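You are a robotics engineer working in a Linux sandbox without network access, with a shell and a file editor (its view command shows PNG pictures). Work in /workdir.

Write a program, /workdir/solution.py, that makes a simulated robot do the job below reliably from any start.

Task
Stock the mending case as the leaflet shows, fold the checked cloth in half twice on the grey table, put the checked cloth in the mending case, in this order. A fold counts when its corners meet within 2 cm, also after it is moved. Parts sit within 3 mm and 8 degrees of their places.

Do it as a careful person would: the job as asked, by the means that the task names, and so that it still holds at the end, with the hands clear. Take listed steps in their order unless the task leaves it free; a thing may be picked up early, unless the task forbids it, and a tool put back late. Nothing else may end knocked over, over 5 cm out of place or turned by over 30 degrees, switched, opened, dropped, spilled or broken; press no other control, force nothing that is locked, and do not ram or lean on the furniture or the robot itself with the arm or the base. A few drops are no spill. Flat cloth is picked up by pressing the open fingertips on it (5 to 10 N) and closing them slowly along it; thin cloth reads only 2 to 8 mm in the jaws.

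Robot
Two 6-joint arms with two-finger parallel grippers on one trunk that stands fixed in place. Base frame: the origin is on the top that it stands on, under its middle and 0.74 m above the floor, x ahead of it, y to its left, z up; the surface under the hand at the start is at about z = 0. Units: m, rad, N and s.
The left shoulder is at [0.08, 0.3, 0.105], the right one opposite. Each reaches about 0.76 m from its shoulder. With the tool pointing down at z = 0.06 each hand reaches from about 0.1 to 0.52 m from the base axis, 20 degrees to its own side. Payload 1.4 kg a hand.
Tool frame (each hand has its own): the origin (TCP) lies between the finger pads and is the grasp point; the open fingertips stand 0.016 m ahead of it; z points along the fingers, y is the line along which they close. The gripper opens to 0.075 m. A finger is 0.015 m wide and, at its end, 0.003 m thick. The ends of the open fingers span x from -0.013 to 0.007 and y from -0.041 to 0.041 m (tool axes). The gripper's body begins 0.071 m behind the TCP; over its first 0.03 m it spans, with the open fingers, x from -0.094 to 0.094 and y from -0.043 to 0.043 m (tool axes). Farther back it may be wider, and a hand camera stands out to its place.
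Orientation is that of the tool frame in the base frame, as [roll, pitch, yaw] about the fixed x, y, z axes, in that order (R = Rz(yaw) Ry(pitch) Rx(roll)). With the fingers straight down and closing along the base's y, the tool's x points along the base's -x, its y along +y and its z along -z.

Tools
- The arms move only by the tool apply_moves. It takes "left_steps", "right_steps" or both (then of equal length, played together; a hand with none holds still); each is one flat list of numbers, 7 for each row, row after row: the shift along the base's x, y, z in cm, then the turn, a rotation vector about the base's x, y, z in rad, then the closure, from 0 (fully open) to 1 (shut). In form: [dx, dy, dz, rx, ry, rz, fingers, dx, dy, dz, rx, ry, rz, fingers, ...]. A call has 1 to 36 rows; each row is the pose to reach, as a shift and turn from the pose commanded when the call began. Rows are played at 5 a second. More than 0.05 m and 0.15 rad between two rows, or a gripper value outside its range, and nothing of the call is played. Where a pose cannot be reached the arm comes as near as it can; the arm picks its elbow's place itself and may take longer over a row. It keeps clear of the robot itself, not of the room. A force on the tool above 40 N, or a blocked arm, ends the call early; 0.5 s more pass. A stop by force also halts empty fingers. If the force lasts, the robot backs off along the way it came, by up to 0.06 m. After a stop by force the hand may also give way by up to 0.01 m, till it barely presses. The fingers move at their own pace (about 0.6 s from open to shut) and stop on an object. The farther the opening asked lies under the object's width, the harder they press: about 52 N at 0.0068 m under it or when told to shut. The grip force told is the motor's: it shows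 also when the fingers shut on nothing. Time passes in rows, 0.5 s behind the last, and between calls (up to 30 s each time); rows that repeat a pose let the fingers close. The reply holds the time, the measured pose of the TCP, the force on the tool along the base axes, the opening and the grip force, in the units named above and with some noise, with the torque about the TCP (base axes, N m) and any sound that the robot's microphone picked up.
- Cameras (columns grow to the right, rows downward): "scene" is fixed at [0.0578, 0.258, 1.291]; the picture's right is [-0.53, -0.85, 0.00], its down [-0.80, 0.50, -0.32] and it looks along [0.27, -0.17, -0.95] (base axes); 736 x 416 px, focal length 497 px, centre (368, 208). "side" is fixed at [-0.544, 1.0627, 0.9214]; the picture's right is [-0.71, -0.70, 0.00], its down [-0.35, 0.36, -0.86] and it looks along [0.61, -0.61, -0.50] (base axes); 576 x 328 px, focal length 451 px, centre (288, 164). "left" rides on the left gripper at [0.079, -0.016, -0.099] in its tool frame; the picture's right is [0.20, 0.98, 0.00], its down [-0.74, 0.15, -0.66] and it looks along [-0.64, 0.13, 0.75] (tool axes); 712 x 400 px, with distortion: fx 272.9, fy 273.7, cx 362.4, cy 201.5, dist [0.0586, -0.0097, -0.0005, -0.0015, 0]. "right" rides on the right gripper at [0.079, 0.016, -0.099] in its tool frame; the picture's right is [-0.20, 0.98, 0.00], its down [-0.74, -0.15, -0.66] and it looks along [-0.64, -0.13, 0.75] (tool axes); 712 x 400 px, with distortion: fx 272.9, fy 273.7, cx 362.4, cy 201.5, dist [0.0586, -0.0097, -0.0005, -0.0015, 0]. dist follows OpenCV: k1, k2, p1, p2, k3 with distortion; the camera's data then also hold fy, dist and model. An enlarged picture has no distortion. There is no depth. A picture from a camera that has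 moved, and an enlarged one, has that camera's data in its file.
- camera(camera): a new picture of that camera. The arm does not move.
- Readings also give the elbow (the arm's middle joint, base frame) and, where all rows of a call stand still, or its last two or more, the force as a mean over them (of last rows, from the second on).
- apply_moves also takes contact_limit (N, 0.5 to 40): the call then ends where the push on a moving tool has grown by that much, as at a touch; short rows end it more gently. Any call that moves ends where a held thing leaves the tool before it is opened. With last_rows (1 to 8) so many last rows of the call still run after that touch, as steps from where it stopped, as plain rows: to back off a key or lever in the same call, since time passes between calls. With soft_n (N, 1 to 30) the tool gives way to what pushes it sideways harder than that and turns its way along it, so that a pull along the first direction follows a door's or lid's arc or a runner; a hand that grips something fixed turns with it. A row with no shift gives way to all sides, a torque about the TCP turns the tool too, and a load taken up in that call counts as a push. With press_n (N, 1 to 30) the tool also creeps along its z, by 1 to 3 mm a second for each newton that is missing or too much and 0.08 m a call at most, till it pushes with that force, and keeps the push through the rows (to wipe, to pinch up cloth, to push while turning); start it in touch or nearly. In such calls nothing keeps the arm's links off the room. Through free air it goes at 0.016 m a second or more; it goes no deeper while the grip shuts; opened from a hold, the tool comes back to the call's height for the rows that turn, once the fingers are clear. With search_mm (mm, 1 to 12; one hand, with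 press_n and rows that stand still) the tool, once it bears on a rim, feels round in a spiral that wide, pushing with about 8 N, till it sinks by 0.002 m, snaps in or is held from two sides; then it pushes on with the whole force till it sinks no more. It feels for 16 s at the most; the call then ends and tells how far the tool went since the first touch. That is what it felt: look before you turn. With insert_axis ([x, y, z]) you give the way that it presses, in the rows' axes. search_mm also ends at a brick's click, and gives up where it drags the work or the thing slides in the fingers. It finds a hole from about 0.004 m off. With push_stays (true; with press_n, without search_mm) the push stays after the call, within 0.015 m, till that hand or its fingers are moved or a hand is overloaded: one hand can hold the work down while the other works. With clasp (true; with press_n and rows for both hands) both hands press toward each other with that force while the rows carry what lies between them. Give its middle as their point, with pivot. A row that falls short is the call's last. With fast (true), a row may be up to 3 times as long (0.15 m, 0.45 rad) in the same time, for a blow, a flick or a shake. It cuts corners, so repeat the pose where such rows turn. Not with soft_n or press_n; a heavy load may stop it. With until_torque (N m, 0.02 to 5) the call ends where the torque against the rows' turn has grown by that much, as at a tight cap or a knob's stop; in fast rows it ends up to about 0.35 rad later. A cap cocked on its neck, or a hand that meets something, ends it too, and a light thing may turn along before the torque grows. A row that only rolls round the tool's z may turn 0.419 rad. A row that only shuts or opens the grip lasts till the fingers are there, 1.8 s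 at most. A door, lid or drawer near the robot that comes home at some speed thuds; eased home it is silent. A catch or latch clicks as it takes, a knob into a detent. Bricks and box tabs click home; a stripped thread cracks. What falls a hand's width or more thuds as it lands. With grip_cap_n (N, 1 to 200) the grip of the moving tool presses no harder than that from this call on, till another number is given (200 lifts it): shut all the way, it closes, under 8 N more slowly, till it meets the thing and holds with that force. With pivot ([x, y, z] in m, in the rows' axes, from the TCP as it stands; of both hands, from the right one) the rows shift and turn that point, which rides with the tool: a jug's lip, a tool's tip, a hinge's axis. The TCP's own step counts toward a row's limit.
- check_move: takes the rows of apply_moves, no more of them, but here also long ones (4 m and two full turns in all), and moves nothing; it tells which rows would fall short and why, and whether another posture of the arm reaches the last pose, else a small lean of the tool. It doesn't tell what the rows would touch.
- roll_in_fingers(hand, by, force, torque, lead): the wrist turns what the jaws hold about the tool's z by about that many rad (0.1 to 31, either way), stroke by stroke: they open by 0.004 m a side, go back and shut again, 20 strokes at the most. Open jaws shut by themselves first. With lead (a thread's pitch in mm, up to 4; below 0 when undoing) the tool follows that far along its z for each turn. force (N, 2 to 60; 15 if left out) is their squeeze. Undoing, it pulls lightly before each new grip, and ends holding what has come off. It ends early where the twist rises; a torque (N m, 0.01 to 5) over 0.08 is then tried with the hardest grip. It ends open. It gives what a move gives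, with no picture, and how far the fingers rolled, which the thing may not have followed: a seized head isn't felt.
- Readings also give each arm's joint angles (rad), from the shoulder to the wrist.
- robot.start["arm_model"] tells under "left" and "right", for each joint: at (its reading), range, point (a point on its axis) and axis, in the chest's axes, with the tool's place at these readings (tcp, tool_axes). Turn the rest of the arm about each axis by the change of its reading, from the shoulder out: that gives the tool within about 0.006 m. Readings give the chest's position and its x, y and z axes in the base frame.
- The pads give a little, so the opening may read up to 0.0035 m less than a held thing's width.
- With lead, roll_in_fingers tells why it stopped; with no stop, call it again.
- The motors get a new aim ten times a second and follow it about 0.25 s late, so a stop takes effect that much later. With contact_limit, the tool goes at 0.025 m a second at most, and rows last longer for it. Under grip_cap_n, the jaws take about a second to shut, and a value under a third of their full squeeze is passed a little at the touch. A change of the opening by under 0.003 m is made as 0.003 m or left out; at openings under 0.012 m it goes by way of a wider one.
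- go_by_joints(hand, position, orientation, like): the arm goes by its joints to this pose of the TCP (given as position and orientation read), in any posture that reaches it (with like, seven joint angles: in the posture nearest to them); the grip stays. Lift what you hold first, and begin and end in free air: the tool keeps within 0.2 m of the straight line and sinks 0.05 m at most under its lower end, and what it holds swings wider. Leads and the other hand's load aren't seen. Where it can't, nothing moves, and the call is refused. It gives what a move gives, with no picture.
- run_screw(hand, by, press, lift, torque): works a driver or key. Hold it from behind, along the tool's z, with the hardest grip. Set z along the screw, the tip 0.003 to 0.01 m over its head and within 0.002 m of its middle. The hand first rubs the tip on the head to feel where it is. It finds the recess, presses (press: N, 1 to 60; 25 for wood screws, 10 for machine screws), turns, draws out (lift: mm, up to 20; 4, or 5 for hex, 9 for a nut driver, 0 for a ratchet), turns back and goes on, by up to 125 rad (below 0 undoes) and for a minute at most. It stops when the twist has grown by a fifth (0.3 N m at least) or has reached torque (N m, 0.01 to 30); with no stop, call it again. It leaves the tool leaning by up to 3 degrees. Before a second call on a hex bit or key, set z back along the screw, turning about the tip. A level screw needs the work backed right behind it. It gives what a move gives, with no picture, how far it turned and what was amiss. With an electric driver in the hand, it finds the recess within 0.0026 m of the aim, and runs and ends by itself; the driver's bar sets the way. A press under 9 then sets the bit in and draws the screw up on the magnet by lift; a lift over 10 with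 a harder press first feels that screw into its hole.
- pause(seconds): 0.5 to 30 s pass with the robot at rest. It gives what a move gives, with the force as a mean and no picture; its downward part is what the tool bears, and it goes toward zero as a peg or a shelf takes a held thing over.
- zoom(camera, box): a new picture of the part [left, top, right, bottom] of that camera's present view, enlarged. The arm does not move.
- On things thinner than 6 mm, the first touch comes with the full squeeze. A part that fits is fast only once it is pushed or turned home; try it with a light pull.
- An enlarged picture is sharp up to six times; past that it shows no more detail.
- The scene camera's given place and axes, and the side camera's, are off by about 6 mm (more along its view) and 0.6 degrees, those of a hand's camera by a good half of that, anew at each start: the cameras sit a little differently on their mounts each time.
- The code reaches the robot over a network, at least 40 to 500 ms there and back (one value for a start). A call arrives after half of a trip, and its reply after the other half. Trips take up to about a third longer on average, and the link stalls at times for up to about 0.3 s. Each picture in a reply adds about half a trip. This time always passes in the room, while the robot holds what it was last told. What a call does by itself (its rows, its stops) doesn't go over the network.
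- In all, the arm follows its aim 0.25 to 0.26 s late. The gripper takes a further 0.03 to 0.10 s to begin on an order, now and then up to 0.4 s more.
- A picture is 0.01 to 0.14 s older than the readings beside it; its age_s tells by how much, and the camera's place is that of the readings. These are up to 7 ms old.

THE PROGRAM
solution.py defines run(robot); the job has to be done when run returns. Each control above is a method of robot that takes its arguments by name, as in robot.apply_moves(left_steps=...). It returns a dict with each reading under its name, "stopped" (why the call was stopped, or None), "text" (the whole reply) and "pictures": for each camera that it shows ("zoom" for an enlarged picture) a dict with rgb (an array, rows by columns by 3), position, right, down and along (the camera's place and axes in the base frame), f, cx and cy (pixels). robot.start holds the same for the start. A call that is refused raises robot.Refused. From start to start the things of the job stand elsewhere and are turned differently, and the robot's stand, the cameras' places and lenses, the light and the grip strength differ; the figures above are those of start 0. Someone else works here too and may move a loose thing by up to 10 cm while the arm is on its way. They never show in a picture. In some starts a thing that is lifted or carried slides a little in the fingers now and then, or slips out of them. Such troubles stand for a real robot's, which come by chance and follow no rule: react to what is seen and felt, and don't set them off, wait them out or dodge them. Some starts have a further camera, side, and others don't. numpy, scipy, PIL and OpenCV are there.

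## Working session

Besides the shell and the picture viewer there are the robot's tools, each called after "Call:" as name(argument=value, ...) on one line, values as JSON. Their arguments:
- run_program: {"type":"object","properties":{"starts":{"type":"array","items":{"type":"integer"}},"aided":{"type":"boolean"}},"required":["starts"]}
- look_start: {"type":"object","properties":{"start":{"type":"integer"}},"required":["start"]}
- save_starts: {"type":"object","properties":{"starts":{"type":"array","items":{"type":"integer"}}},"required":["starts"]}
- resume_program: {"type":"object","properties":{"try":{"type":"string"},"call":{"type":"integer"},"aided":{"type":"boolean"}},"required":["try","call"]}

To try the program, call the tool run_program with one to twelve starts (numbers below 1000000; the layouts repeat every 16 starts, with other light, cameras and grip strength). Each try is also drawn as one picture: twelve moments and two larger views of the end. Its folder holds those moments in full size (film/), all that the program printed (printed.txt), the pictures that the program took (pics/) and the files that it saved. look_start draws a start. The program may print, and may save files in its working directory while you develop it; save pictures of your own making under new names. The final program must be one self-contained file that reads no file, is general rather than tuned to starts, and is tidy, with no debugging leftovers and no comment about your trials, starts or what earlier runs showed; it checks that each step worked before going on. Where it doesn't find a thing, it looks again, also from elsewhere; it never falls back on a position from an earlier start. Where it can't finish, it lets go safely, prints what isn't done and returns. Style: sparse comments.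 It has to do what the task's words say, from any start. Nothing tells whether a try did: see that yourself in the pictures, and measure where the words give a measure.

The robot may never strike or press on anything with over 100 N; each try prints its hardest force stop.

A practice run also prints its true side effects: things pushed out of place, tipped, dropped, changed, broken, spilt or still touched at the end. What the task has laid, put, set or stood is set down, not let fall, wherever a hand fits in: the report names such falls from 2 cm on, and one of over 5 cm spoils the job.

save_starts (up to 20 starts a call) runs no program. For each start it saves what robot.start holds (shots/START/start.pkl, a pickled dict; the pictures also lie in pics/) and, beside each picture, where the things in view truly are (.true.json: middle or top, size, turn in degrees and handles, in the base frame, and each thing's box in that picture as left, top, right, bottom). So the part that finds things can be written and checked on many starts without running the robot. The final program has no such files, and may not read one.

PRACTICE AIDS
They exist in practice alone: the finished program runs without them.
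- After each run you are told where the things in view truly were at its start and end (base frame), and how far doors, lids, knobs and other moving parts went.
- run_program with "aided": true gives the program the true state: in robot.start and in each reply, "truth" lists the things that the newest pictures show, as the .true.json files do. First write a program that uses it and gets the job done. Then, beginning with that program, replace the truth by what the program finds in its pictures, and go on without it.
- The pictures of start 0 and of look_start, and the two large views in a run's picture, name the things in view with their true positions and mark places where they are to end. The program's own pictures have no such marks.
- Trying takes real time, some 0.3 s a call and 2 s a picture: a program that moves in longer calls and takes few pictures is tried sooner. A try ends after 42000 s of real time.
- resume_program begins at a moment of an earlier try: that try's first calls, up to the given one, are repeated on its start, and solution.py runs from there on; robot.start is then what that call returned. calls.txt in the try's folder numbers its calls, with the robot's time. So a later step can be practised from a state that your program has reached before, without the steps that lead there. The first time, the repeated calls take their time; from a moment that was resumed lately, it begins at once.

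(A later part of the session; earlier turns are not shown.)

```bash
cd /workdir && wc -l src/*.py && cat src/7_cloth.py
```

```text
   203 src/1_geometry.py
   293 src/2_vision.py
   148 src/3_room.py
   295 src/4_parts.py
   563 src/5_robot.py
   417 src/6_stock.py
   729 src/7_cloth.py
    22 src/8_run.py
   108 src/dev_hooks.py
  2778 total


# -------------------------------------------------------- seeing the cloth

CLOTH, LAYER = .333, .00105
CHECK = CLOTH / 20


def cloth_evidence(views, points, doubt=.2, favour=1):
    """Above zero where the views show blue at the points, below zero where they show none. Near views count more."""
    points, evidence = points + 2 * LAYER * Z, np.zeros(points.shape[:-1])
    for view in views:
        pixels, weight = view.project(points), view.eye[2] / ((points - view.eye) ** 2).sum(-1)
        evidence += weight ** favour * (lookup(view.blueness, pixels) - doubt) * view.shows(pixels)
    return evidence


class Sheet:
    """The rectangle round the cloth, and the share of it that the cloth fills."""

    def __init__(self, frame, size, filled=1.):
        self.frame, self.size, self.filled = frame, np.array(size), filled
    def __repr__(self): return f'sheet {np.round(place(self.frame)[:2] * 1000)} {heading(self.frame[:3, 0]):.2f} {np.round(self.size * 1000)} {self.filled:.2f}'  #D

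    def folds(self, play=.04, filled=.78):
        """How often the cloth is folded in half; None if its outline fits no such folds."""
        halved = self.size < .75 * CLOTH
        return halved.sum() if self.filled > filled and (abs(self.size - CLOTH / (1 + halved)) < play).all() else None

    def points(self, spare=0.):
        return apply(self.frame, grid(*[np.linspace(-half, half, 12) for half in self.size / 2 + spare], [0]))

    def edges(self):
        """For each edge: a frame in its middle with x inward, and the cloth's length and width from there."""
        return [(self.frame @ pose(0 * Z, rot(i * PI / 2 * Z)) @ pose(-self.size[i % 2] / 2 * X), *np.roll(self.size, i))
                for i in range(4)]

    def corners(self):
        return [edge @ pose(-width / 2 * Y) for edge, _, width in self.edges()]

    def facing(self, direction):
        """The same rectangle with its x axis as near to the direction as can be, and across it if it is a strip."""
        edge, *size = max(self.edges(), key=lambda each: (each[1] < .75 * each[2], each[0][:3, 0] @ direction))
        return Sheet(pose(place(self.frame), edge), size, self.filled)

    def arc(self, drift, turn):
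        """Closely spaced motions that drift and turn the cloth evenly; the drift turns along with the cloth."""
        middle = place(self.frame)
        shares = np.pad(np.linspace(0, 1, int((norm(drift) + .11 * abs(turn)) / .011) + 2), 2, 'edge')
        chords = (shares * np.sinc(shares * turn / 2 / PI))[:, None] * (rot(np.outer(shares * turn / 2, Z)) @ drift)
        return pose(middle + chords, rot(np.outer(shares * turn, Z))) @ pose(-middle)

    def tows(self, drift, turn):
        """Spots by which to tow the cloth so that friction turns it as asked, each with the drift that fits it.

        A long stretch of cloth that is pushed ahead of the spot would pleat.
        """
        middle = place(self.frame)
        rests, spots = (self.points(spare) - middle for spare in (-.01, -.035))
        drifts = drift + grid(span(.24, .01), span(.24, .01), [0])
        drags = unit(drifts[:, None] + turn * np.cross(Z, rests))
        force, moment = drags.mean(1), np.cross(rests, drags)[..., 2:].mean(1)
        off_line = abs(force @ np.cross(Z, spots).T - moment) / (norm(force)[:, None] + 1e-6)
        lead = unit(force) @ spots.T
        pushed = (unit(force) @ rests.T).max(1, keepdims=True) - lead
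        misfit = norm(drifts - drift)[:, None] + 5 * off_line + .2 * abs(lead - .04) + 2 * np.maximum(pushed - .13, 0)
        return zip(misfit.min(0), middle + spots, drifts[misfit.argmin(0)])


def find_sheet(views, room, direction):
    def patch_areas(mask):
        _, labels, stats, _ = cv2.connectedComponentsWithStats(mask)
        return mask * stats[labels, cv2.CC_STAT_AREA] * step ** 2

    step = .0015
    along_x, along_y = span(TABLE_HALF[0], step), span(TABLE_HALF[1], step)
    points = room.grounded(apply(room.table, grid(along_x, along_y, [0]))).reshape(len(along_x), -1, 3)
    blue = (cloth_evidence(views, points, favour=3) > 0).astype(np.uint8)
    blue[blue > 0] = body_distance(points[blue > 0] + .01 * Z) > .01
    blue = cv2.morphologyEx(blue, cv2.MORPH_OPEN, np.ones((3, 3)))
    blue[patch_areas(blue) < .0001] = 0
    areas = patch_areas(cv2.morphologyEx(blue, cv2.MORPH_CLOSE, cv2.getStructuringElement(cv2.MORPH_ELLIPSE, (31, 31))))
    if areas.max() < .004:
        return None
    middle, size, degrees = cv2.minAreaRect(points[areas == areas.max(), :2].astype(np.float32))
    return Sheet(planar(np.array([*middle, np.radians(degrees)])), size, areas.max() / np.prod(size)).facing(direction)


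def find_corner(views, guess, along, across, reach=.03, turned=True):
    """The corner near the guess from which the cloth extends along and across; None if there is none."""
    coarse, fine = (reach + .02, reach + .04, .002, span(.24, .06)), (.032, .06, .0008, span(.15, .025))
    for outside, inside, step, turns in (coarse, fine):
        steps = np.arange(-outside, inside, step)
        fits = []
        for turn in turns if turned else [0]:
            axes = np.array([along, across]) @ rot(turn * Z).T
            evidence = cloth_evidence(views, guess + grid(steps, steps) @ axes, .08).reshape(len(steps), -1) * step ** 2
            sums = evidence[::-1, ::-1].cumsum(0).cumsum(1)[::-1, ::-1]
            offset = steps[[*np.unravel_index(sums.argmax(), sums.shape)]] - step / 2
            fits.append((sums.max() - evidence.clip(0).sum(), (evidence > 0).sum() * step ** 2, offset, axes))
        _, area, offset, (along, across) = max(fits, key=lambda fit: fit[0])
        if area < .0004 or offset.min() < .006 - outside:
            return None
        guess = guess + offset @ [along, across]
    return guess


def edge_turn(views, corner, across):
    """How far the edge that runs from the corner is turned from this direction; the cloth lies to its right."""
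    steps, reach = span(.04, .001), np.arange(.01, .125, .003)
    evidence = cloth_evidence(views, corner + grid(steps, reach) @ [np.cross(across, Z), across], .08).reshape(len(steps), -1)
    lines = grid(span(.004, .001), span(.25, .01))
    rows = np.round((lines @ [np.ones(len(reach)), reach] - steps[0]) / .001).astype(int)
    beyond = evidence[::-1].cumsum(0)[::-1][rows, np.arange(len(reach))].sum(1)
    return -lines[(beyond - abs(lines[:, 1])).argmax(), 1]


def stripe_phase(view, spot, along):
    """The phase at the spot of the stripes that cross this direction, as a unit complex number; 0 if none show."""
    offsets = grid(span(.046, .002), span(.022, .002))
    pixels = view.project(spot + offsets @ [along, np.cross(Z, along)])
    weights = np.exp(-norm(offsets / [.018, .009]) ** 2 / 2) * view.shows(pixels) + 1e-9
    shades = lookup(view.tints[1] - view.tints[0], pixels)
    turns, scales = grid(np.arange(-.8, .41, .04), np.arange(.8, 1.3, .04)).T
    waves = np.exp(1j * PI / CHECK * offsets @ (scales * [np.cos(turns), np.sin(turns)]))
    fits = weights * (shades - np.average(shades, weights=weights)) @ waves / weights.sum()
    best = fits[abs(fits).argmax()]
    return best / abs(best) if abs(best) > .04 else 0


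# ----------------------------------------------------------------- folding

PEAK_FORCE, PIN_FORCE = 18, 3.5
T = {}  #D


def squeeze(rig, poses, opening, shut=.001, cap=200):
    """Shut the fingers slowly while the hands take the poses given for each opening."""
    openings = np.r_[np.linspace(opening, .012, 10)[1:], np.full(8, shut)]
    for _ in range(4):
        try:
            return rig.play({arm: ([posed(max(each, .01)) for each in openings], openings)
                             for arm, posed in poses.items()}, grip_cap_n=cap)
        except Stopped as stop:
            # Cloth that gives way between the fingers is reported as a lost hold.
            if 'left the tool' not in str(stop):
                raise
            openings = openings[openings <= max(shut, *(arm.gap for arm in poses))]


class Fold:
    """Both hands pinch up the far end of the cloth and bring it onto the other end."""

    def __init__(self, rig, sheet):
        self.rig, self.arms = rig, rig.arms
        edge, _, width = min(sheet.edges(), key=lambda each: each[0][0, 0])
        self.onward = edge[:3, 0]
        self.corners = {arm: place(edge) - width / 2 * self.inward(arm) for arm in self.arms}
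        self.insets, self.splays = dict(zip(self.arms, self.INSETS)), dict(zip(self.arms, self.SPLAYS))
        self.lags, self.pinched_again = dict.fromkeys(self.arms, 0.), False

    def inward(self, arm):
        return np.cross(Z, self.onward) * (1 if arm is self.rig.left else -1)

    def tool(self, arm, onward, height, tilt=0., opening=0.):
        """The pose with the rear fingertip at this place from the hand's corner; a tilt points the fingers back."""
        turn = rot(tilt * np.cross(Z, self.onward))
        matrix = turn @ hand_down(heading(self.inward(arm)), self.splays[arm])
        point = self.insets[arm] * self.inward(arm) + onward * self.onward + (height + .006 * abs(matrix[2, 0])) * Z
        return pose(self.corners[arm], rot(-self.lags[arm] * Z)) @ at_tip(point + opening / 2 * turn @ self.onward, matrix)

    def go(self, *stops, arms=None, step=.012, opening=None):
        self.rig.carry({arm: [self.tool(arm, *stop) for stop in stops] for arm in arms or self.arms}, step, opening)

    def overview(self):
        return self.rig.look(np.vstack([corner + grid([-.1, .1], [-.1, .1], [0]) for corner in self.corners.values()]))

    def corner_in(self, views, arm, along, reach):
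        return find_corner(views, self.corners[arm], along, self.inward(arm), reach)

    def see_corners(self, arms, toward, reach=.03):
        overview = self.overview()
        for arm in arms:
            corner = self.corner_in([arm.look(), overview], arm, toward * self.onward, reach)
            dev_corner(arm, corner)  #D
            if corner is None:
                raise Trouble('a corner of the cloth is not where it should be')
            self.corners[arm] = corner

    def spacing(self):
        return norm(self.corners[self.rig.left] - self.corners[self.rig.right])

    def shift_corners(self, onward):
        self.corners = {arm: corner + onward * self.onward for arm, corner in self.corners.items()}

    def square_up(self, middle, onward):
        spacing, self.onward = self.spacing() + self.STRETCH, onward
        self.corners = {arm: middle - spacing / 2 * self.inward(arm) for arm in self.arms}

    def within_reach(self):
        """Splay the hands as far as they need to reach their corners; returns whether that is enough."""
        for arm in self.arms:
            while not arm.reaches(np.array([self.tool(arm, self.FARTHEST, height) for height in (-.01, .02)]), .08).all():
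                self.splays[arm] += .04
                if self.splays[arm] > .82:
                    return False
        return True

    def take_up(self):
        arms = self.arms
        self.rig.take_places({arm: shifted(self.tool(arm, .05, .05), -.07 * (self.LAYERS - 1) * self.inward(arm))
                              for arm in arms}, .04)
        for attempt in range(4):
            self.pinch(arms, attempt)
            dev('GAP', *[arm.gap * 1000 for arm in self.arms])  #D
            arms = self.missed()
            if not arms:
                return
            self.pinched_again |= self.rig.right in arms
        raise Trouble('the fingers did not catch the cloth')

    def missed(self):
        return [arm for arm in self.arms if arm.gap < 1.2 * LAYER]

    def pinch(self, arms, attempt):
        """Gather the edge between one fingertip on the cloth and one that sweeps in from beside it."""
        depths = dict(zip(self.arms, np.add(self.DEPTHS, .002 * attempt)))
        opening = max(depths.values()) + .008

        def tool(arm, height, gap):
            if self.LAYERS == 1:
                return self.tool(arm, depths[arm] - opening, height, -.03, gap)
            return self.tool(arm, depths[arm], height, -.0022 / max(gap, .025), -gap)

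        def pressed(arm, gap):
            return arm.pressing(shifted(tool(arm, 0, gap), self.LEAD * self.onward), self.FORCE, self.PUSH * self.onward)

        for arm in arms:
            arm.set_opening(opening)
        self.rig.carry({arm: [tool(arm, .04, opening)] for arm in arms})
        self.see_corners(arms, 1)
        self.within_reach()
        for arm in arms:
            arm.settle(tool(arm, .002 + .005 * self.LAYERS, opening))
        self.rig.play({arm: ([arm.pressing(tool(arm, 0, opening), self.FORCE * share) for share in (0, .3, .6, 1, 1)], None)
                       for arm in arms})
        dev_now(self.rig, 'pressed'); dev_look(arms)  #D
        self.rig.play({arm: ([pressed(arm, opening)], None) for arm in arms})
        dev_now(self.rig, 'loaded')  #D
        squeeze(self.rig, {arm: partial(pressed, arm) for arm in arms}, opening)
        dev_now(self.rig, 'shut'); dev_look(arms)  #D
        self.rig.carry({arm: [shifted(arm.tool, height * Z) for height in (0, .012)] for arm in arms}, .006)

    def settle(self, *stop):
        for arm in self.arms:
            arm.settle(self.tool(arm, *stop), .008)

    def pin_and_open(self, onward, toward, opening, arms):
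        """Hold the cloth down with one finger while the other one opens, a little higher, onward or back."""
        openings = np.r_[0, 0, np.linspace(0, opening, 7)]
        forces = np.minimum(2 * np.arange(9), PIN_FORCE)
        self.rig.play({arm: ([arm.pressing(self.tool(arm, onward + min(toward, 0) * gap, 0, -.07 * toward, gap), force)
                              for gap, force in zip(openings, forces)], openings) for arm in arms})
        self.rig.carry({arm: [shifted(arm.tool, height * Z) for height in (.006, .05)] for arm in arms}, .008)
        dev_now(self.rig, 'open')  #D

    def stroke(self, onward, toward, length):
        self.go(*[(onward - .012, .05, -.08 * toward)] * 3, opening=0)
        self.go((onward - .012, .014, -.08 * toward), (onward, .008, -.08 * toward), step=.008)
        self.pin_and_open(onward, toward, length, self.arms)

    def leave(self):
        self.rig.carry({arm: [shifted(arm.goal, .02 * Z), shifted(arm.goal, .05 * Z - .06 * self.inward(arm))]
                        for arm in self.arms})
        [arm.look() for arm in self.arms]  #D


class FirstFold(Fold):
    """The cloth is lifted and laid down turned over, so that the crease left by the pinch ends up lying flat."""
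    LAYERS, INSETS, DEPTHS, SPLAYS, STRETCH = 1, (.021, .021), (.032, .032), (.15, .15), .011
    FORCE, LEAD, PUSH, FARTHEST = 9, 0, 0, -.016
    SHORT, SKEW, ALONG = .013, .02, .009

    def aim_at_other_end(self):
< truncated lines 296-460 >
...self.arms
        self.insets = {left: .022, right: .042}
        self.stroke(onward - .02, 1, .066)
        dev_step(self)  #D
        self.leave()
        self.see_corners([right], -1)
        right.stand_aside(self.corners[right] + grid(span(.12, .04), span(.12, .04), [0]))
        self.arms, self.corners[left], self.insets[left], self.splays[left] = [left], self.corners[right], 0, .1
        self.lags[left] = -PI / 4
        left.travel(self.tool(left, -.07, .05))
        self.stroke(-.058, 1, .072)


TOW_PATH = [(.11, -.015), (.07, -.01), (.035, -.005), (0, 0), (-.055, .018), (-.102, -.008), (-.106, -.055), (-.086, -.095)]


def astride(corner, lean, inward, height, gap):
    """The pose over a corner with the inner fingertip at this place and the outer one a little lower."""
    turn = rot(-.003 / max(gap + .003, .024) * Y)
    return corner @ at_tip([inward, 0, height] - gap / 2 * turn @ X, turn @ hand_down(-PI / 2, lean))


class Folder:
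    """Folds the cloth and lays it in the case."""

    def __init__(self, rig):
        self.rig, self.room, self.failures = rig, rig.room, 0
        self.sheet = self.peak = self.depth = None
        self.beside = max(self.tray[1, 3] + .15, .55 * self.tray[1, 3] + .08) * Y

    @property
    def tray(self):
        return self.room.case @ pose(TRAY_MIDDLE, rot(PI / 2 * Z))

    def survey(self):
        """See all of the cloth, with a hand camera too where the scene camera's sight is blocked or too slanting."""
        rig = self.rig
        unseen = area = self.sheet.points(.04) if self.sheet else self.room.free_spots(.05)
        direction, views = self.sheet.frame[:3, 0] if self.sheet else X, []
        for attempt in range(6):
            if attempt < 2:
                rig.stand_aside(area)
                views = [rig.look(area + .3 * (area - area.mean(0)))]
            else:
                views += rig.look_closer(unseen)
            self.sheet = find_sheet(views, self.room, direction)
            unseen = area = self.sheet.points(.015) if self.sheet else self.room.free_spots(.05)
            if self.sheet:
                steepness = unit(place(rig.scene.frame) - area.mean(0))[2]
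                slanting = attempt < 3 and self.sheet.folds() != 0 and steepness < .85
                unseen = area[cloth_evidence(views[1:] if slanting else views, area) == 0]
                if len(unseen) <= .02 * attempt * len(area):
                    dev_cloth(self.sheet)  #D
                    return self.sheet
        raise Trouble('the cloth was not found')

    def slides(self, goal, turn):
        """Fingertip spots, drift and turn of slides toward the goal, best first. An open cloth needs both hands."""
        rig, sheet, middle = self.rig, self.sheet, place(self.sheet.frame)
        long = sheet.size > .75 * CLOTH
        across = Y if long.all() else sheet.frame[:3, long.argmax()] * np.sign(sheet.frame[1, long.argmax()])
        choices = []
        for part, detour in product(turn * np.array([1, .75, .5, 0]), np.outer([0, .014, .04], abs(turn) * (X + .6 * Y))):
            drift = rot(-part / 2 * Z) @ (goal + detour - middle) / np.sinc(part / 2 / PI)
            left_over = .12 * abs(turn - part) + .5 * norm(detour)
            if long.any():
                lead = .06 * unit(drift)[0] * long.all()
                pair = middle + np.outer([.12, -.12], across)
                choices += [(left_over + abs(ahead - lead) / 2, dict(zip(rig.arms, pair + ahead * X)), drift, part)
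                            for ahead in span(.06 if long.all() else .03, .03)]
            if not long.all():
                choices += [(left_over + misfit + .01 * norm(spot - place(arm.root)), {arm: spot}, fitting, part)
                            for misfit, spot, fitting in sheet.tows(drift, part) for arm in rig.arms]
        return [choice[1:] for choice in sorted(choices, key=lambda choice: choice[0])]

    def plan_slides(self, goal, turn):
        """The cloth's motions and the hands' ways for the slides that there is room for."""
        def room_round(points):
            return np.minimum(self.room.distance(points), body_distance(points)).min()

        def ways_for(arm, points, turns):
            for twist in (0, .5, -.5, 1, -1):
                yaws = heading(arm.outward(points.mean(0))) + turns - turns.mean() + twist
                way = np.array(arm.leaning(at_tip(points, hand_down(yaws))))
                if arm.clearance(shifted(way, (.01 + points[0, 2]) * Z), 0, alone=True).min() > .012:
                    yield way

        def apart(ways):
            joints = [backward(arm.root, way) for arm, way in zip(self.rig.arms, ways)]
            return min(self.rig.left.apart(*joints).min(), .04) if ways[1:] else .04

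        area, offered = self.sheet.points(-.008) + .012 * Z, []
        for spots, drift, part in self.slides(goal, turn):
            if offered.count(set(spots)) == (2 if self.sheet.folds() else 5):
                continue
            motions = self.sheet.arc(drift, part)
            tracks = {arm: self.room.grounded(apply(motions, [spot])[:, 0]) for arm, spot in spots.items()}
            if any(abs(norm(flat(track - place(arm.root))) - .39).max() > .2 for arm, track in tracks.items()):
                continue
            if room_round(apply(motions, area)) < min(room_round(area) - .005, .005):
                continue
            ways = max(product(*(ways_for(arm, track, heading(motions[:, :3, 0])) for arm, track in tracks.items())),
                       key=apart, default=None)
            if ways and apart(ways) > .02:
                offered.append(set(spots))
                yield motions, dict(zip(spots, ways))

    def slide(self, goal, turn):
        """Slide the cloth along an arc under the fingertips."""
        rig, part_way = self.rig, .35 * goal + .65 * place(self.sheet.frame)
        for motions, ways in chain(self.plan_slides(goal, turn), self.plan_slides(part_way, turn)):
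            with suppress(Trouble):
                for arm in rig.arms:
                    if arm not in ways:
                        arm.stand_aside(apply(motions[::4], self.sheet.points(.05)).reshape(-1, 3))
                rig.take_places({arm: arm.raised(way[0], .05) for arm, way in ways.items()}, 0)
                if rig.allows({arm: [*way, arm.raised(way[-1], .06)] for arm, way in ways.items()}):
                    break
        else:
            raise Trouble('there is no room to slide the cloth')
        rig.carry({arm: [shifted(way[0], .01 * Z)] for arm, way in ways.items()})
        try:
            rig.play({arm: ([arm.pressing(tool, min(2 * row, 3)) for row, tool in enumerate(way)], None)
                      for arm, way in ways.items()})
        finally:
            distances = sum(norm(flat(tip(way[:-3]) - tip(arm.tool))) for arm, way in ways.items())
            self.sheet.frame = motions[distances.argmin()] @ self.sheet.frame
        between = np.mean([place(arm.root) for arm in ways], 0)
        for arm in sorted(ways, key=lambda arm: -arm.tool[0, 3]):
            away = .13 * (place(arm.root) - between)
            rig.carry({arm: [shifted(ways[arm][-1], lift) for lift in (.014 * Z, .05 * Z + away)]})
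        dev('slide', goal, turn, *[arm.side for arm in ways], *[tip(w[[0, -1]])[:, :2].round(2).ravel() for w in ways.values()], 'expect', self.sheet)  #D
        self.survey()

    def arrange(self, goal, yaw, play=.016):
        for attempt in range(7):
            turn = rotvec(pose(goal, rot(yaw * Z)) @ inverse(self.sheet.frame))[2]
            if max(.13 * abs(turn), norm(place(self.sheet.frame) - goal)) < play + .003 * attempt:
                return
            self.slide(goal, turn)
        raise Trouble('the cloth does not slide')

    def fold(self, kind):
        if kind is FirstFold:
            self.sheet = self.sheet.facing(X)
            self.arrange(self.beside + [.3, .16, 0], 0)
        else:
            # Where the case is near, the strip lies aslant, so that the right hand reaches it and lands clear of the case.
            slant = np.clip(4 * self.beside[1] + .2, 0, .22)
            self.arrange(np.array([.28 - .18 * slant, min(self.beside[1] + .14, .135), 0]), slant - PI / 2)
        fold = kind(self.rig, self.sheet)
        if not fold.within_reach():
            raise Trouble('the cloth is out of reach')
        dev('splays', *fold.splays.values()); save_state(self, self.rig, f'ready{kind.LAYERS}')  #D
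        self.sheet = fold.make(self.beside)
        self.survey()

    def fold_twice(self):
        folds = self.survey().folds()
        while folds != 2:
            if folds is None:
                raise Trouble('the cloth does not lie flat and square')
            self.fold((FirstFold, SecondFold)[folds])
            if self.sheet.folds() != folds + 1:
                raise Trouble('a fold did not come out right')
            save_state(self, self.rig, f'fold{folds + 1}')  #D
            folds += 1

    def pinch_peak(self, arm):
        """Take hold of the corner where both folds meet. Returns its frame, with x along the diagonal."""
        peak = min(self.sheet.corners(), key=lambda corner: norm(place(corner) - self.peak)) @ pose(0 * Z, rot(PI / 4 * Z))
        peak[:3, 3], opening = self.room.grounded(place(peak)), .053 + .004 * self.failures
        leans = np.arange(0, .9, .02)
        tools = astride(peak, leans, .045, .025, opening)
        lean = leans[(arm.reaches(tools, .08) + np.minimum(arm.clearance(tools, opening), .015)).argmax()]
        arm.set_opening(opening)
        arm.travel(*arm.leaning([astride(peak, lean, .045, .05, opening)]))
        spots = grid(np.arange(-.02, .06, .001), span(.03, .001), [.003])
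        covered = spots[cloth_evidence([arm.look()], apply(peak, spots)) > 0, 0]
        if len(covered) < 100 or covered[12] < -.015:
            raise Trouble('the folded cloth is not where it was seen')
        self.depth = depth = covered[12] + opening - .021
        dev('NOTE peak depth', depth * 1000)  #D
        arm.settle(astride(peak, lean, depth, .025, opening))
        arm.look()  #D
        arm.follow([arm.pressing(astride(peak, lean, depth, height, opening), share * PEAK_FORCE)
                    for height, share in ((.014, 0), (.008, 0), (.004, .3), (.004, .7), (.004, 1), (.004, 1))])
        squeeze(self.rig, {arm: lambda gap: arm.pressing(
            astride(peak, lean, depth + min(opening - gap, .01), .004, gap), PEAK_FORCE)}, opening, 0, 25)
        arm.look(); dev_cloth('shut')  #D
        with suppress(Stopped):
            self.rig.carry({arm: [shifted(arm.tool, height * Z) for height in (0, .035)]})
        dev('GAP', arm.gap * 1000); arm.look(); dev_cloth('lifted')  #D
        if arm.gap < .7 * LAYER:
            raise Trouble('the fingers did not catch the folded cloth')
        return peak

    def watch_case(self):
        follow_case(self.rig, [self.sheet.points(.02) + WALL_TOP * Z])

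    def tow(self, peak, stop, height):
        """Tow the cloth by its peak to the stop, unless that lies behind. Returns the peak's new frame."""
        if unit(flat(stop - place(peak))) @ peak[:3, 0] > .5 or norm(stop - place(peak)) < .005:
            return peak
        way = []
        for spot in np.linspace(flat(place(peak)) + stop * Z, stop, int(norm(stop - place(peak)) / .011) + 2)[1:]:
            peak = pose(spot, rot(heading(apply(peak, .15 * X) - spot) * Z))
            way.append(peak @ at_tip([self.depth - .007, 0, height], hand_down(-PI / 2)))
        try:
            self.rig.carry({self.rig.right: way})
        finally:
            self.peak = tip(self.rig.right.tool)
        self.sheet.frame = peak @ pose(CLOTH / 8 ** .5 * X, rot(-PI / 4 * Z))
        return peak

    def draw_in(self):
        """Tow the cloth over the side wall of the case, and swing it round so that it ends square to the tray."""
        rig, arm = self.rig, self.rig.right
        rig.left.stand_aside(grid(np.linspace(.1, .55, 8), np.linspace(-.4, .2, 12), [0]))
        peak = self.pinch_peak(arm)
        for stop in TOW_PATH + TOW_PATH[-1:]:
            before = self.tray
            self.watch_case()
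            pushes_wall = place(inverse(before) @ self.tray)[0] < -.012
            dev('NOTE pushed', place(inverse(before) @ self.tray)[0] * 1000, pushes_wall)  #D
            peak = self.tow(peak, apply(self.tray, [*stop, 0]), .083 if pushes_wall else .043)
        laid = shifted(arm.goal, apply(self.tray, [.002, .012, .013]) - flat(place(self.tray)) - tip(arm.goal) * Z)
        rig.carry({arm: [laid if arm.clearance([laid], .03)[0] > 0 else shifted(laid, .018 * Z)]})
        arm.look(); dev_cloth('laid'); dev('GAP', arm.gap * 1000, 'room', arm.clearance([laid], .03))  #D
        arm.follow([shifted(arm.goal, gap / 4 * Z) for gap in (.012, .02, .03)], [.012, .02, .03])
        arm.withdraw()

    def overhang(self):
        self.watch_case()
        square = Sheet(inverse(self.tray) @ self.sheet.frame, [CLOTH / 2] * 2)
        dev('NOTE overhang', (abs(square.points()[:, :2]).max() - (CASE_SIDE - WALL)) * 1000)  #D
        return abs(square.points()[:, :2]).max() - (CASE_SIDE - WALL)

    def stow(self):
        if self.failures:
            self.survey()
        if self.peak is None:
            self.rig.stand_aside(self.room.case_area())
            self.watch_case()
            self.arrange(flat(apply(self.tray, [.275, .02, 0])), heading(-self.tray[:3, 0]), .025)
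            self.peak = apply(self.sheet.frame, CLOTH / 4 * (X + Y))
            save_state(self, self.rig, 'slid')  #D
        if self.overhang() > .09:
            self.draw_in()
            self.survey()
        for _ in range(4):
            if self.overhang() < .004:
                return
            askew = heading((inverse(self.tray) @ self.sheet.frame)[:3, 0])
            self.slide(flat(place(self.tray)), PI / 4 - (askew + PI / 4) % (PI / 2))
        if self.overhang() > .01:
            raise Trouble('the cloth does not lie inside the case')

    def recover(self):
        """Lower what the hands hold, open them and lift them clear."""
        for arm in self.rig.arms:
            arm.retake_aim()
        holding = [arm for arm in self.rig.arms if arm.opening < .002 and arm.gap > .7 * LAYER]
        if holding:
            with suppress(*SETBACKS):
                self.rig.carry({arm: [shifted(arm.goal, min(.02 - tip(arm.goal)[2], 0) * Z)] for arm in holding})
        for arm in self.rig.arms:
            if arm in holding or tip(arm.tool)[2] < .04:
                with suppress(*SETBACKS):
                    arm.set_opening(max(arm.gap, .03))
                    arm.withdraw()

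    def persist(self, step):
        for self.failures in range(5):
            try:
                return step()
            except SETBACKS as trouble:
                dev('TROUBLE', trouble, [(x.name, x.lineno) for x in traceback.extract_tb(trouble.__traceback__)])  #D
                reason = trouble
                self.recover()
        raise reason
```

```bash
cd /workdir && sed -n 290,470p src/7_cloth.py; cat x/var.py; cat x/c20.py; cat score.py
```

```text
        across = unit(self.corners[right] - self.corners[left])
        middle = (self.corners[left] + self.corners[right]) / 2 + self.ALONG * across
        self.onward = np.cross(across, Z)
        self.corners = {left: middle - spacing / 2 * across, right: middle + spacing / 2 * across}
        self.within_reach()

    def make(self, beside):
        self.take_up()
        self.go((.02, .08, .1), (.02, .16, .4))
        self.square_up(beside + [.47, .19, 0], -X)
        self.go((.01, .27, .8), (.01, .34, 1.1), (.01, .34, 1.1))
        self.rig.call('pause', seconds=4)
        dev_now(self.rig, 'hanging')  #D
        self.splays = dict(zip(self.arms, self.SPLAYS))
        self.go((.02, .322, 1.05), (.075, .29, .8), (.2, .16, .3))
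        dev_now(self.rig, 'trailing'); dev_look(self.arms)  #D
        self.shift_corners(.045)
        self.go((.115, .12, .1), (.06, .06))
        short = self.SHORT
        self.aim_at_other_end()
        arc = [(short + back, height) for back, height in ((.028, .06), (.011, .032), (.009, .03))]
        self.go(arc[0], arc[1], arc[1])
        self.aim_at_other_end()
        self.go(arc[2], (short + .002, .012))
        self.settle(short, .007)
        dev_now(self.rig, 'down'); dev_look(self.arms)  #D
        gaps = np.array([.008, .02, .035, .05, .05])
        self.rig.play({arm: ([self.tool(arm, short - .85 * gap, .008, 0, gap) for gap in gaps], gaps) for arm in self.arms})
        dev_now(self.rig, 'wide'); dev_look(self.arms)  #D
        self.go((short - .044, .04, 0, .05), step=.008)
        dev_now(self.rig, 'open'); dev_look(self.arms)  #D
        self.go(*[(short - .007, .04)] * 2, opening=0)
        self.settle(short - .007, .022)
        pat = (.016, 0), (.012, 1), (.008, 2), (.004, 3), (.002, 4), (.002, 4), (.002, 0), (.01, 0)
        self.rig.play({arm: ([arm.pressing(self.tool(arm, short - .014 + height / 3, height), force)
                              for height, force in pat], None) for arm in self.arms})
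        dev_now(self.rig, 'flat')  #D
        self.leave()
        return Sheet(pose(np.mean([*self.corners.values()], 0) - CLOTH / 4 * X), [CLOTH / 2, CLOTH])


class SecondFold(Fold):
    """The far end is turned over onto the near one. The right hand has the corners, the left one the first fold."""
    LAYERS, INSETS, DEPTHS, SPLAYS, STRETCH = 2, (.028, .030), (.024, .0288), (.6, .55), .005
    FORCE, LEAD, PUSH, FARTHEST = 14, .005, 2, 0
    TILT, LANDING = .35, -.0225
    PEEK, LIFT = (.03, .035), (.03, .08)
    HIGH = (-.17, .12, .1), (-.17, .17, .2)
    DOWN = (-.185, .115, .3), (-.15, .112, TILT), (-.11, .095, TILT), (-.085, .075, TILT)
    NEAR = (-.085, .05, TILT), (-.069, .035, TILT)

    def corner_in(self, views, arm, along, reach):
        """The raised first fold looks askew, and nearer to the other corner than it is."""
        if arm is self.rig.right:
            return super().corner_in(views, arm, along, reach)
        corner = find_corner(views, self.corners[arm], along, self.inward(arm), reach, turned=False)
        dev('NOTE width', 0. if corner is None else (self.corners[self.rig.right] - corner) @ self.inward(arm) * 1000)  #D
        return None if corner is None else corner - .013 * self.inward(arm)

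    def see_corners(self, arms, toward, reach=.03):
        super().see_corners(arms, toward, reach)
        if self.rig.left in arms and abs(self.spacing() - CLOTH / 2) > .04:
            raise Trouble('the folded cloth has not the width that it should have')

    def missed(self):
        """The right hand has also missed where the lower layer stays behind on the table."""
        right = self.rig.right
        self.go(*[self.PEEK] * 2)
        behind = tip(right.tool) + grid(span(.006, .002) - .026, span(.03, .002)) @ [self.onward, self.inward(right)]
        covered = (cloth_evidence([right.look()], self.rig.room.grounded(behind)) > 0).mean()
        dev('NOTE behind', covered); dev_now(self.rig, 'checked'); dev_look(self.arms)  #D
        empty = super().missed()
        arms = [arm for arm in self.arms if arm in empty or arm is right and covered > .12]
        if arms:
            self.go((.026, .014), (.026, .006))
            self.pin_and_open(.03, -1, .042, arms)
        return arms

    def track_lying_end(self, reach, lag):
        """Follow the lying end, which the pull drags along and turns. The left hand lags by this share of the turn."""
        left, right = self.arms
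        views = [self.overview(), right.look()]
        corner = find_corner(views, self.corners[right], -self.onward, self.inward(right), reach)
        dev_corner(right, corner)  #D
        if corner is not None:
            turn = edge_turn(views, corner, self.inward(right))
            across = rot((1 - lag) * turn * Z) @ (self.corners[left] - self.corners[right])
            self.corners, self.onward = {left: corner + across, right: corner}, rot(turn * Z) @ self.onward
            self.lags[left] += lag * turn
            dev('NOTE heading', heading(-self.onward))  #D

    def shortfall(self, sign):
        """How much less cloth than usual lies beyond the right fingers, as the stripes behind them tell."""
        right = self.rig.right
        spot = flat(tip(right.tool)) - .055 * self.onward - .008 * self.inward(right) + .016 * Z
        expected = 6 * (2.2 * LAYER - right.gap)
        phase = sign * stripe_phase(right.look(), spot, -self.onward) / np.exp(1j * PI * expected / CHECK)
        return expected + np.angle(phase + 1e-9) * CHECK / PI

    def pull_to_end(self):
        """Pull level, so that the new fold rolls on, and return where to land.

        An upper half that tows the lower one is lifted off it.
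        """
        right, onward, usual, towed, shortfalls = self.rig.right, -.058, self.LANDING, 0, []
        for _ in range(7):
            self.settle(onward, .021, self.TILT)
            before = self.corners[right]
            self.track_lying_end(.03, lag=1)
            if not shortfalls:
                second_stripe = self.corners[right] - .02 * self.onward + .025 * self.inward(right)
                sign = -np.sign(stripe_phase(right.look(), second_stripe + 2 * LAYER * Z, -self.onward).real)
            shortfalls.append(self.shortfall(sign))
            # Cloth is short where the outer layer alone has slipped, so the inner one would overshoot.
            landing = usual + min(np.median(shortfalls[-3:]) * np.array([.35, 1.25])) - .005 * self.pinched_again
            moved = (self.corners[right] - before) @ self.onward
            onward, towed = onward - moved, towed + moved
            dev('NOTE roll', onward * 1000, moved * 1000, 'landing', landing * 1000, shortfalls[-1] * 820); dev_now(self.rig, 'pull')  #D
            if onward > landing - .006:
                break
            onward = min(onward + .02, landing - .003)
            if towed > .011:
                self.go((-.058, .075, self.TILT), (-.048, .055, self.TILT), (min(onward, -.036), .033, self.TILT))
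                usual, towed = self.LANDING - .003, 0
        return landing

    def make(self, beside):
        self.take_up()
        self.go(self.LIFT)
        held = np.mean([*self.corners.values()], 0)
        middle = held + (.28 - held[0]) / self.onward[0] * self.onward
        self.square_up(middle + max(beside[1] + .13 - middle[1], 0) * Y, self.onward)
        dev('NOTE aside', (beside[1] + .13 - middle[1]) * 1000, heading(-self.onward))  #D
        dev_now(self.rig, 'lift'); dev_look(self.arms)  #D
        self.go(*self.HIGH)
        self.splays = dict(zip(self.arms, (.68, .44)))
        dev_now(self.rig, 'high'); dev_look(self.arms)  #D
        self.go(*self.DOWN)
        dev_now(self.rig, 'low'); dev_look(self.arms)  #D
        self.shift_corners(.04)
        self.track_lying_end(.05, lag=0)
        self.insets[self.rig.left] -= .002
        dev_held(self.arms)  #D
        self.go(*self.NEAR)
        landing = self.pull_to_end()
        self.settle(landing, .01, self.TILT)
        dev_now(self.rig, 'down'); dev_step(self)  #D
        self.stroke_open(landing)
        self.leave()
        return Sheet(pose(self.corners[self.rig.right] + CLOTH / 4 * (X + Y)), [CLOTH / 2, CLOTH / 2])

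    def stroke_open(self, onward):
        """Let go of the pinched ridge, which now lies folded back, and stroke it flat."""
        gaps = np.array([.008, .014, .02, .02])
        self.rig.play({arm: ([self.tool(arm, onward + gap / 2, .01, self.TILT, -gap) for gap in gaps], gaps)
                       for arm in self.arms})
        dev_now(self.rig, 'wide')  #D
        self.go((onward + .022, .02, self.TILT, -.02), (onward + .035, .05, .2, -.02), step=.006)
        dev_now(self.rig, 'open'); dev_step(self)  #D
        left, right = self.arms
        self.insets = {left: .022, right: .042}
        self.stroke(onward - .02, 1, .066)
        dev_step(self)  #D
        self.leave()
        self.see_corners([right], -1)
        right.stand_aside(self.corners[right] + grid(span(.12, .04), span(.12, .04), [0]))
        self.arms, self.corners[left], self.insets[left], self.splays[left] = [left], self.corners[right], 0, .1
        self.lags[left] = -PI / 4
        left.travel(self.tool(left, -.07, .05))
        self.stroke(-.058, 1, .072)


TOW_PATH = [(.11, -.015), (.07, -.01), (.035, -.005), (0, 0), (-.055, .018), (-.102, -.008), (-.106, -.055), (-.086, -.095)]


def astride(corner, lean, inward, height, gap):
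    """The pose over a corner with the inner fingertip at this place and the outer one a little lower."""
    turn = rot(-.003 / max(gap + .003, .024) * Y)
    return corner @ at_tip([inward, 0, height] - gap / 2 * turn @ X, turn @ hand_down(-PI / 2, lean))


VAR={n:dict(look=0,stow=1) for n in range(600)}

def run(robot):
  try:
    n,rig=ready(robot); T.update(VAR.get(n,{})); dev('VAR',VAR.get(n))
    T.update(now=1,room=1); virtual_parts(rig); f=Folder(rig)
    [setattr(SecondFold,k,v) for k,v in T.items() if k.isupper()]; [setattr(FirstFold,k[2:],v) for k,v in T.items() if k[:2]=='f_']
    f.persist(f.fold_twice)
    if 'fake' in T:
        room=rig.room; motion=f.tray@planar(np.array(T['fake']))@inverse(f.tray)
        for p in room.parts: p.foot=apply(motion,p.foot)
        dev('FAKE',place(room.case)); room.case=motion@room.case
        old=Folder.watch_case; count=[0]
        def watch(s):
            count[0]+=1
            if count[0]>=T['when']: old(s)
        Folder.watch_case=watch
    T.get("stow") and f.persist(f.stow); dev('END',place(rig.room.case))
  except Exception as e: dev('CRASH',repr(e),[(x.name,x.lineno) for x in traceback.extract_tb(e.__traceback__)])
"""score.py : corner distances of the unaided tries, from finals.txt (start, then 12 numbers in mm)"""
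import numpy as np,sys
for l in open('finals.txt'):
    if not l.strip() or (sys.argv[1:] and not l.startswith(sys.argv[1])): continue
    k,*v=l.split(); C=np.array(v[:12],float).reshape(4,3); D=C[:,None]-C; d=np.linalg.norm(D,axis=-1); f=np.linalg.norm(D[...,:2],axis=-1)
    print(k,'3D %.1f'%d.max(),'flat %.1f'%f.max(),'| 01 %.0f 32 %.0f 03 %.0f 12 %.0f 02 %.0f 13 %.0f'%(d[0,1],d[3,2],d[0,3],d[1,2],d[0,2],d[1,3]),'| c0-c1',D[0,1],'c3-c2',D[3,2],'c2-c1',D[2,1],'OK' if d.max()<=20 else 'FAIL',*v[12:])
```

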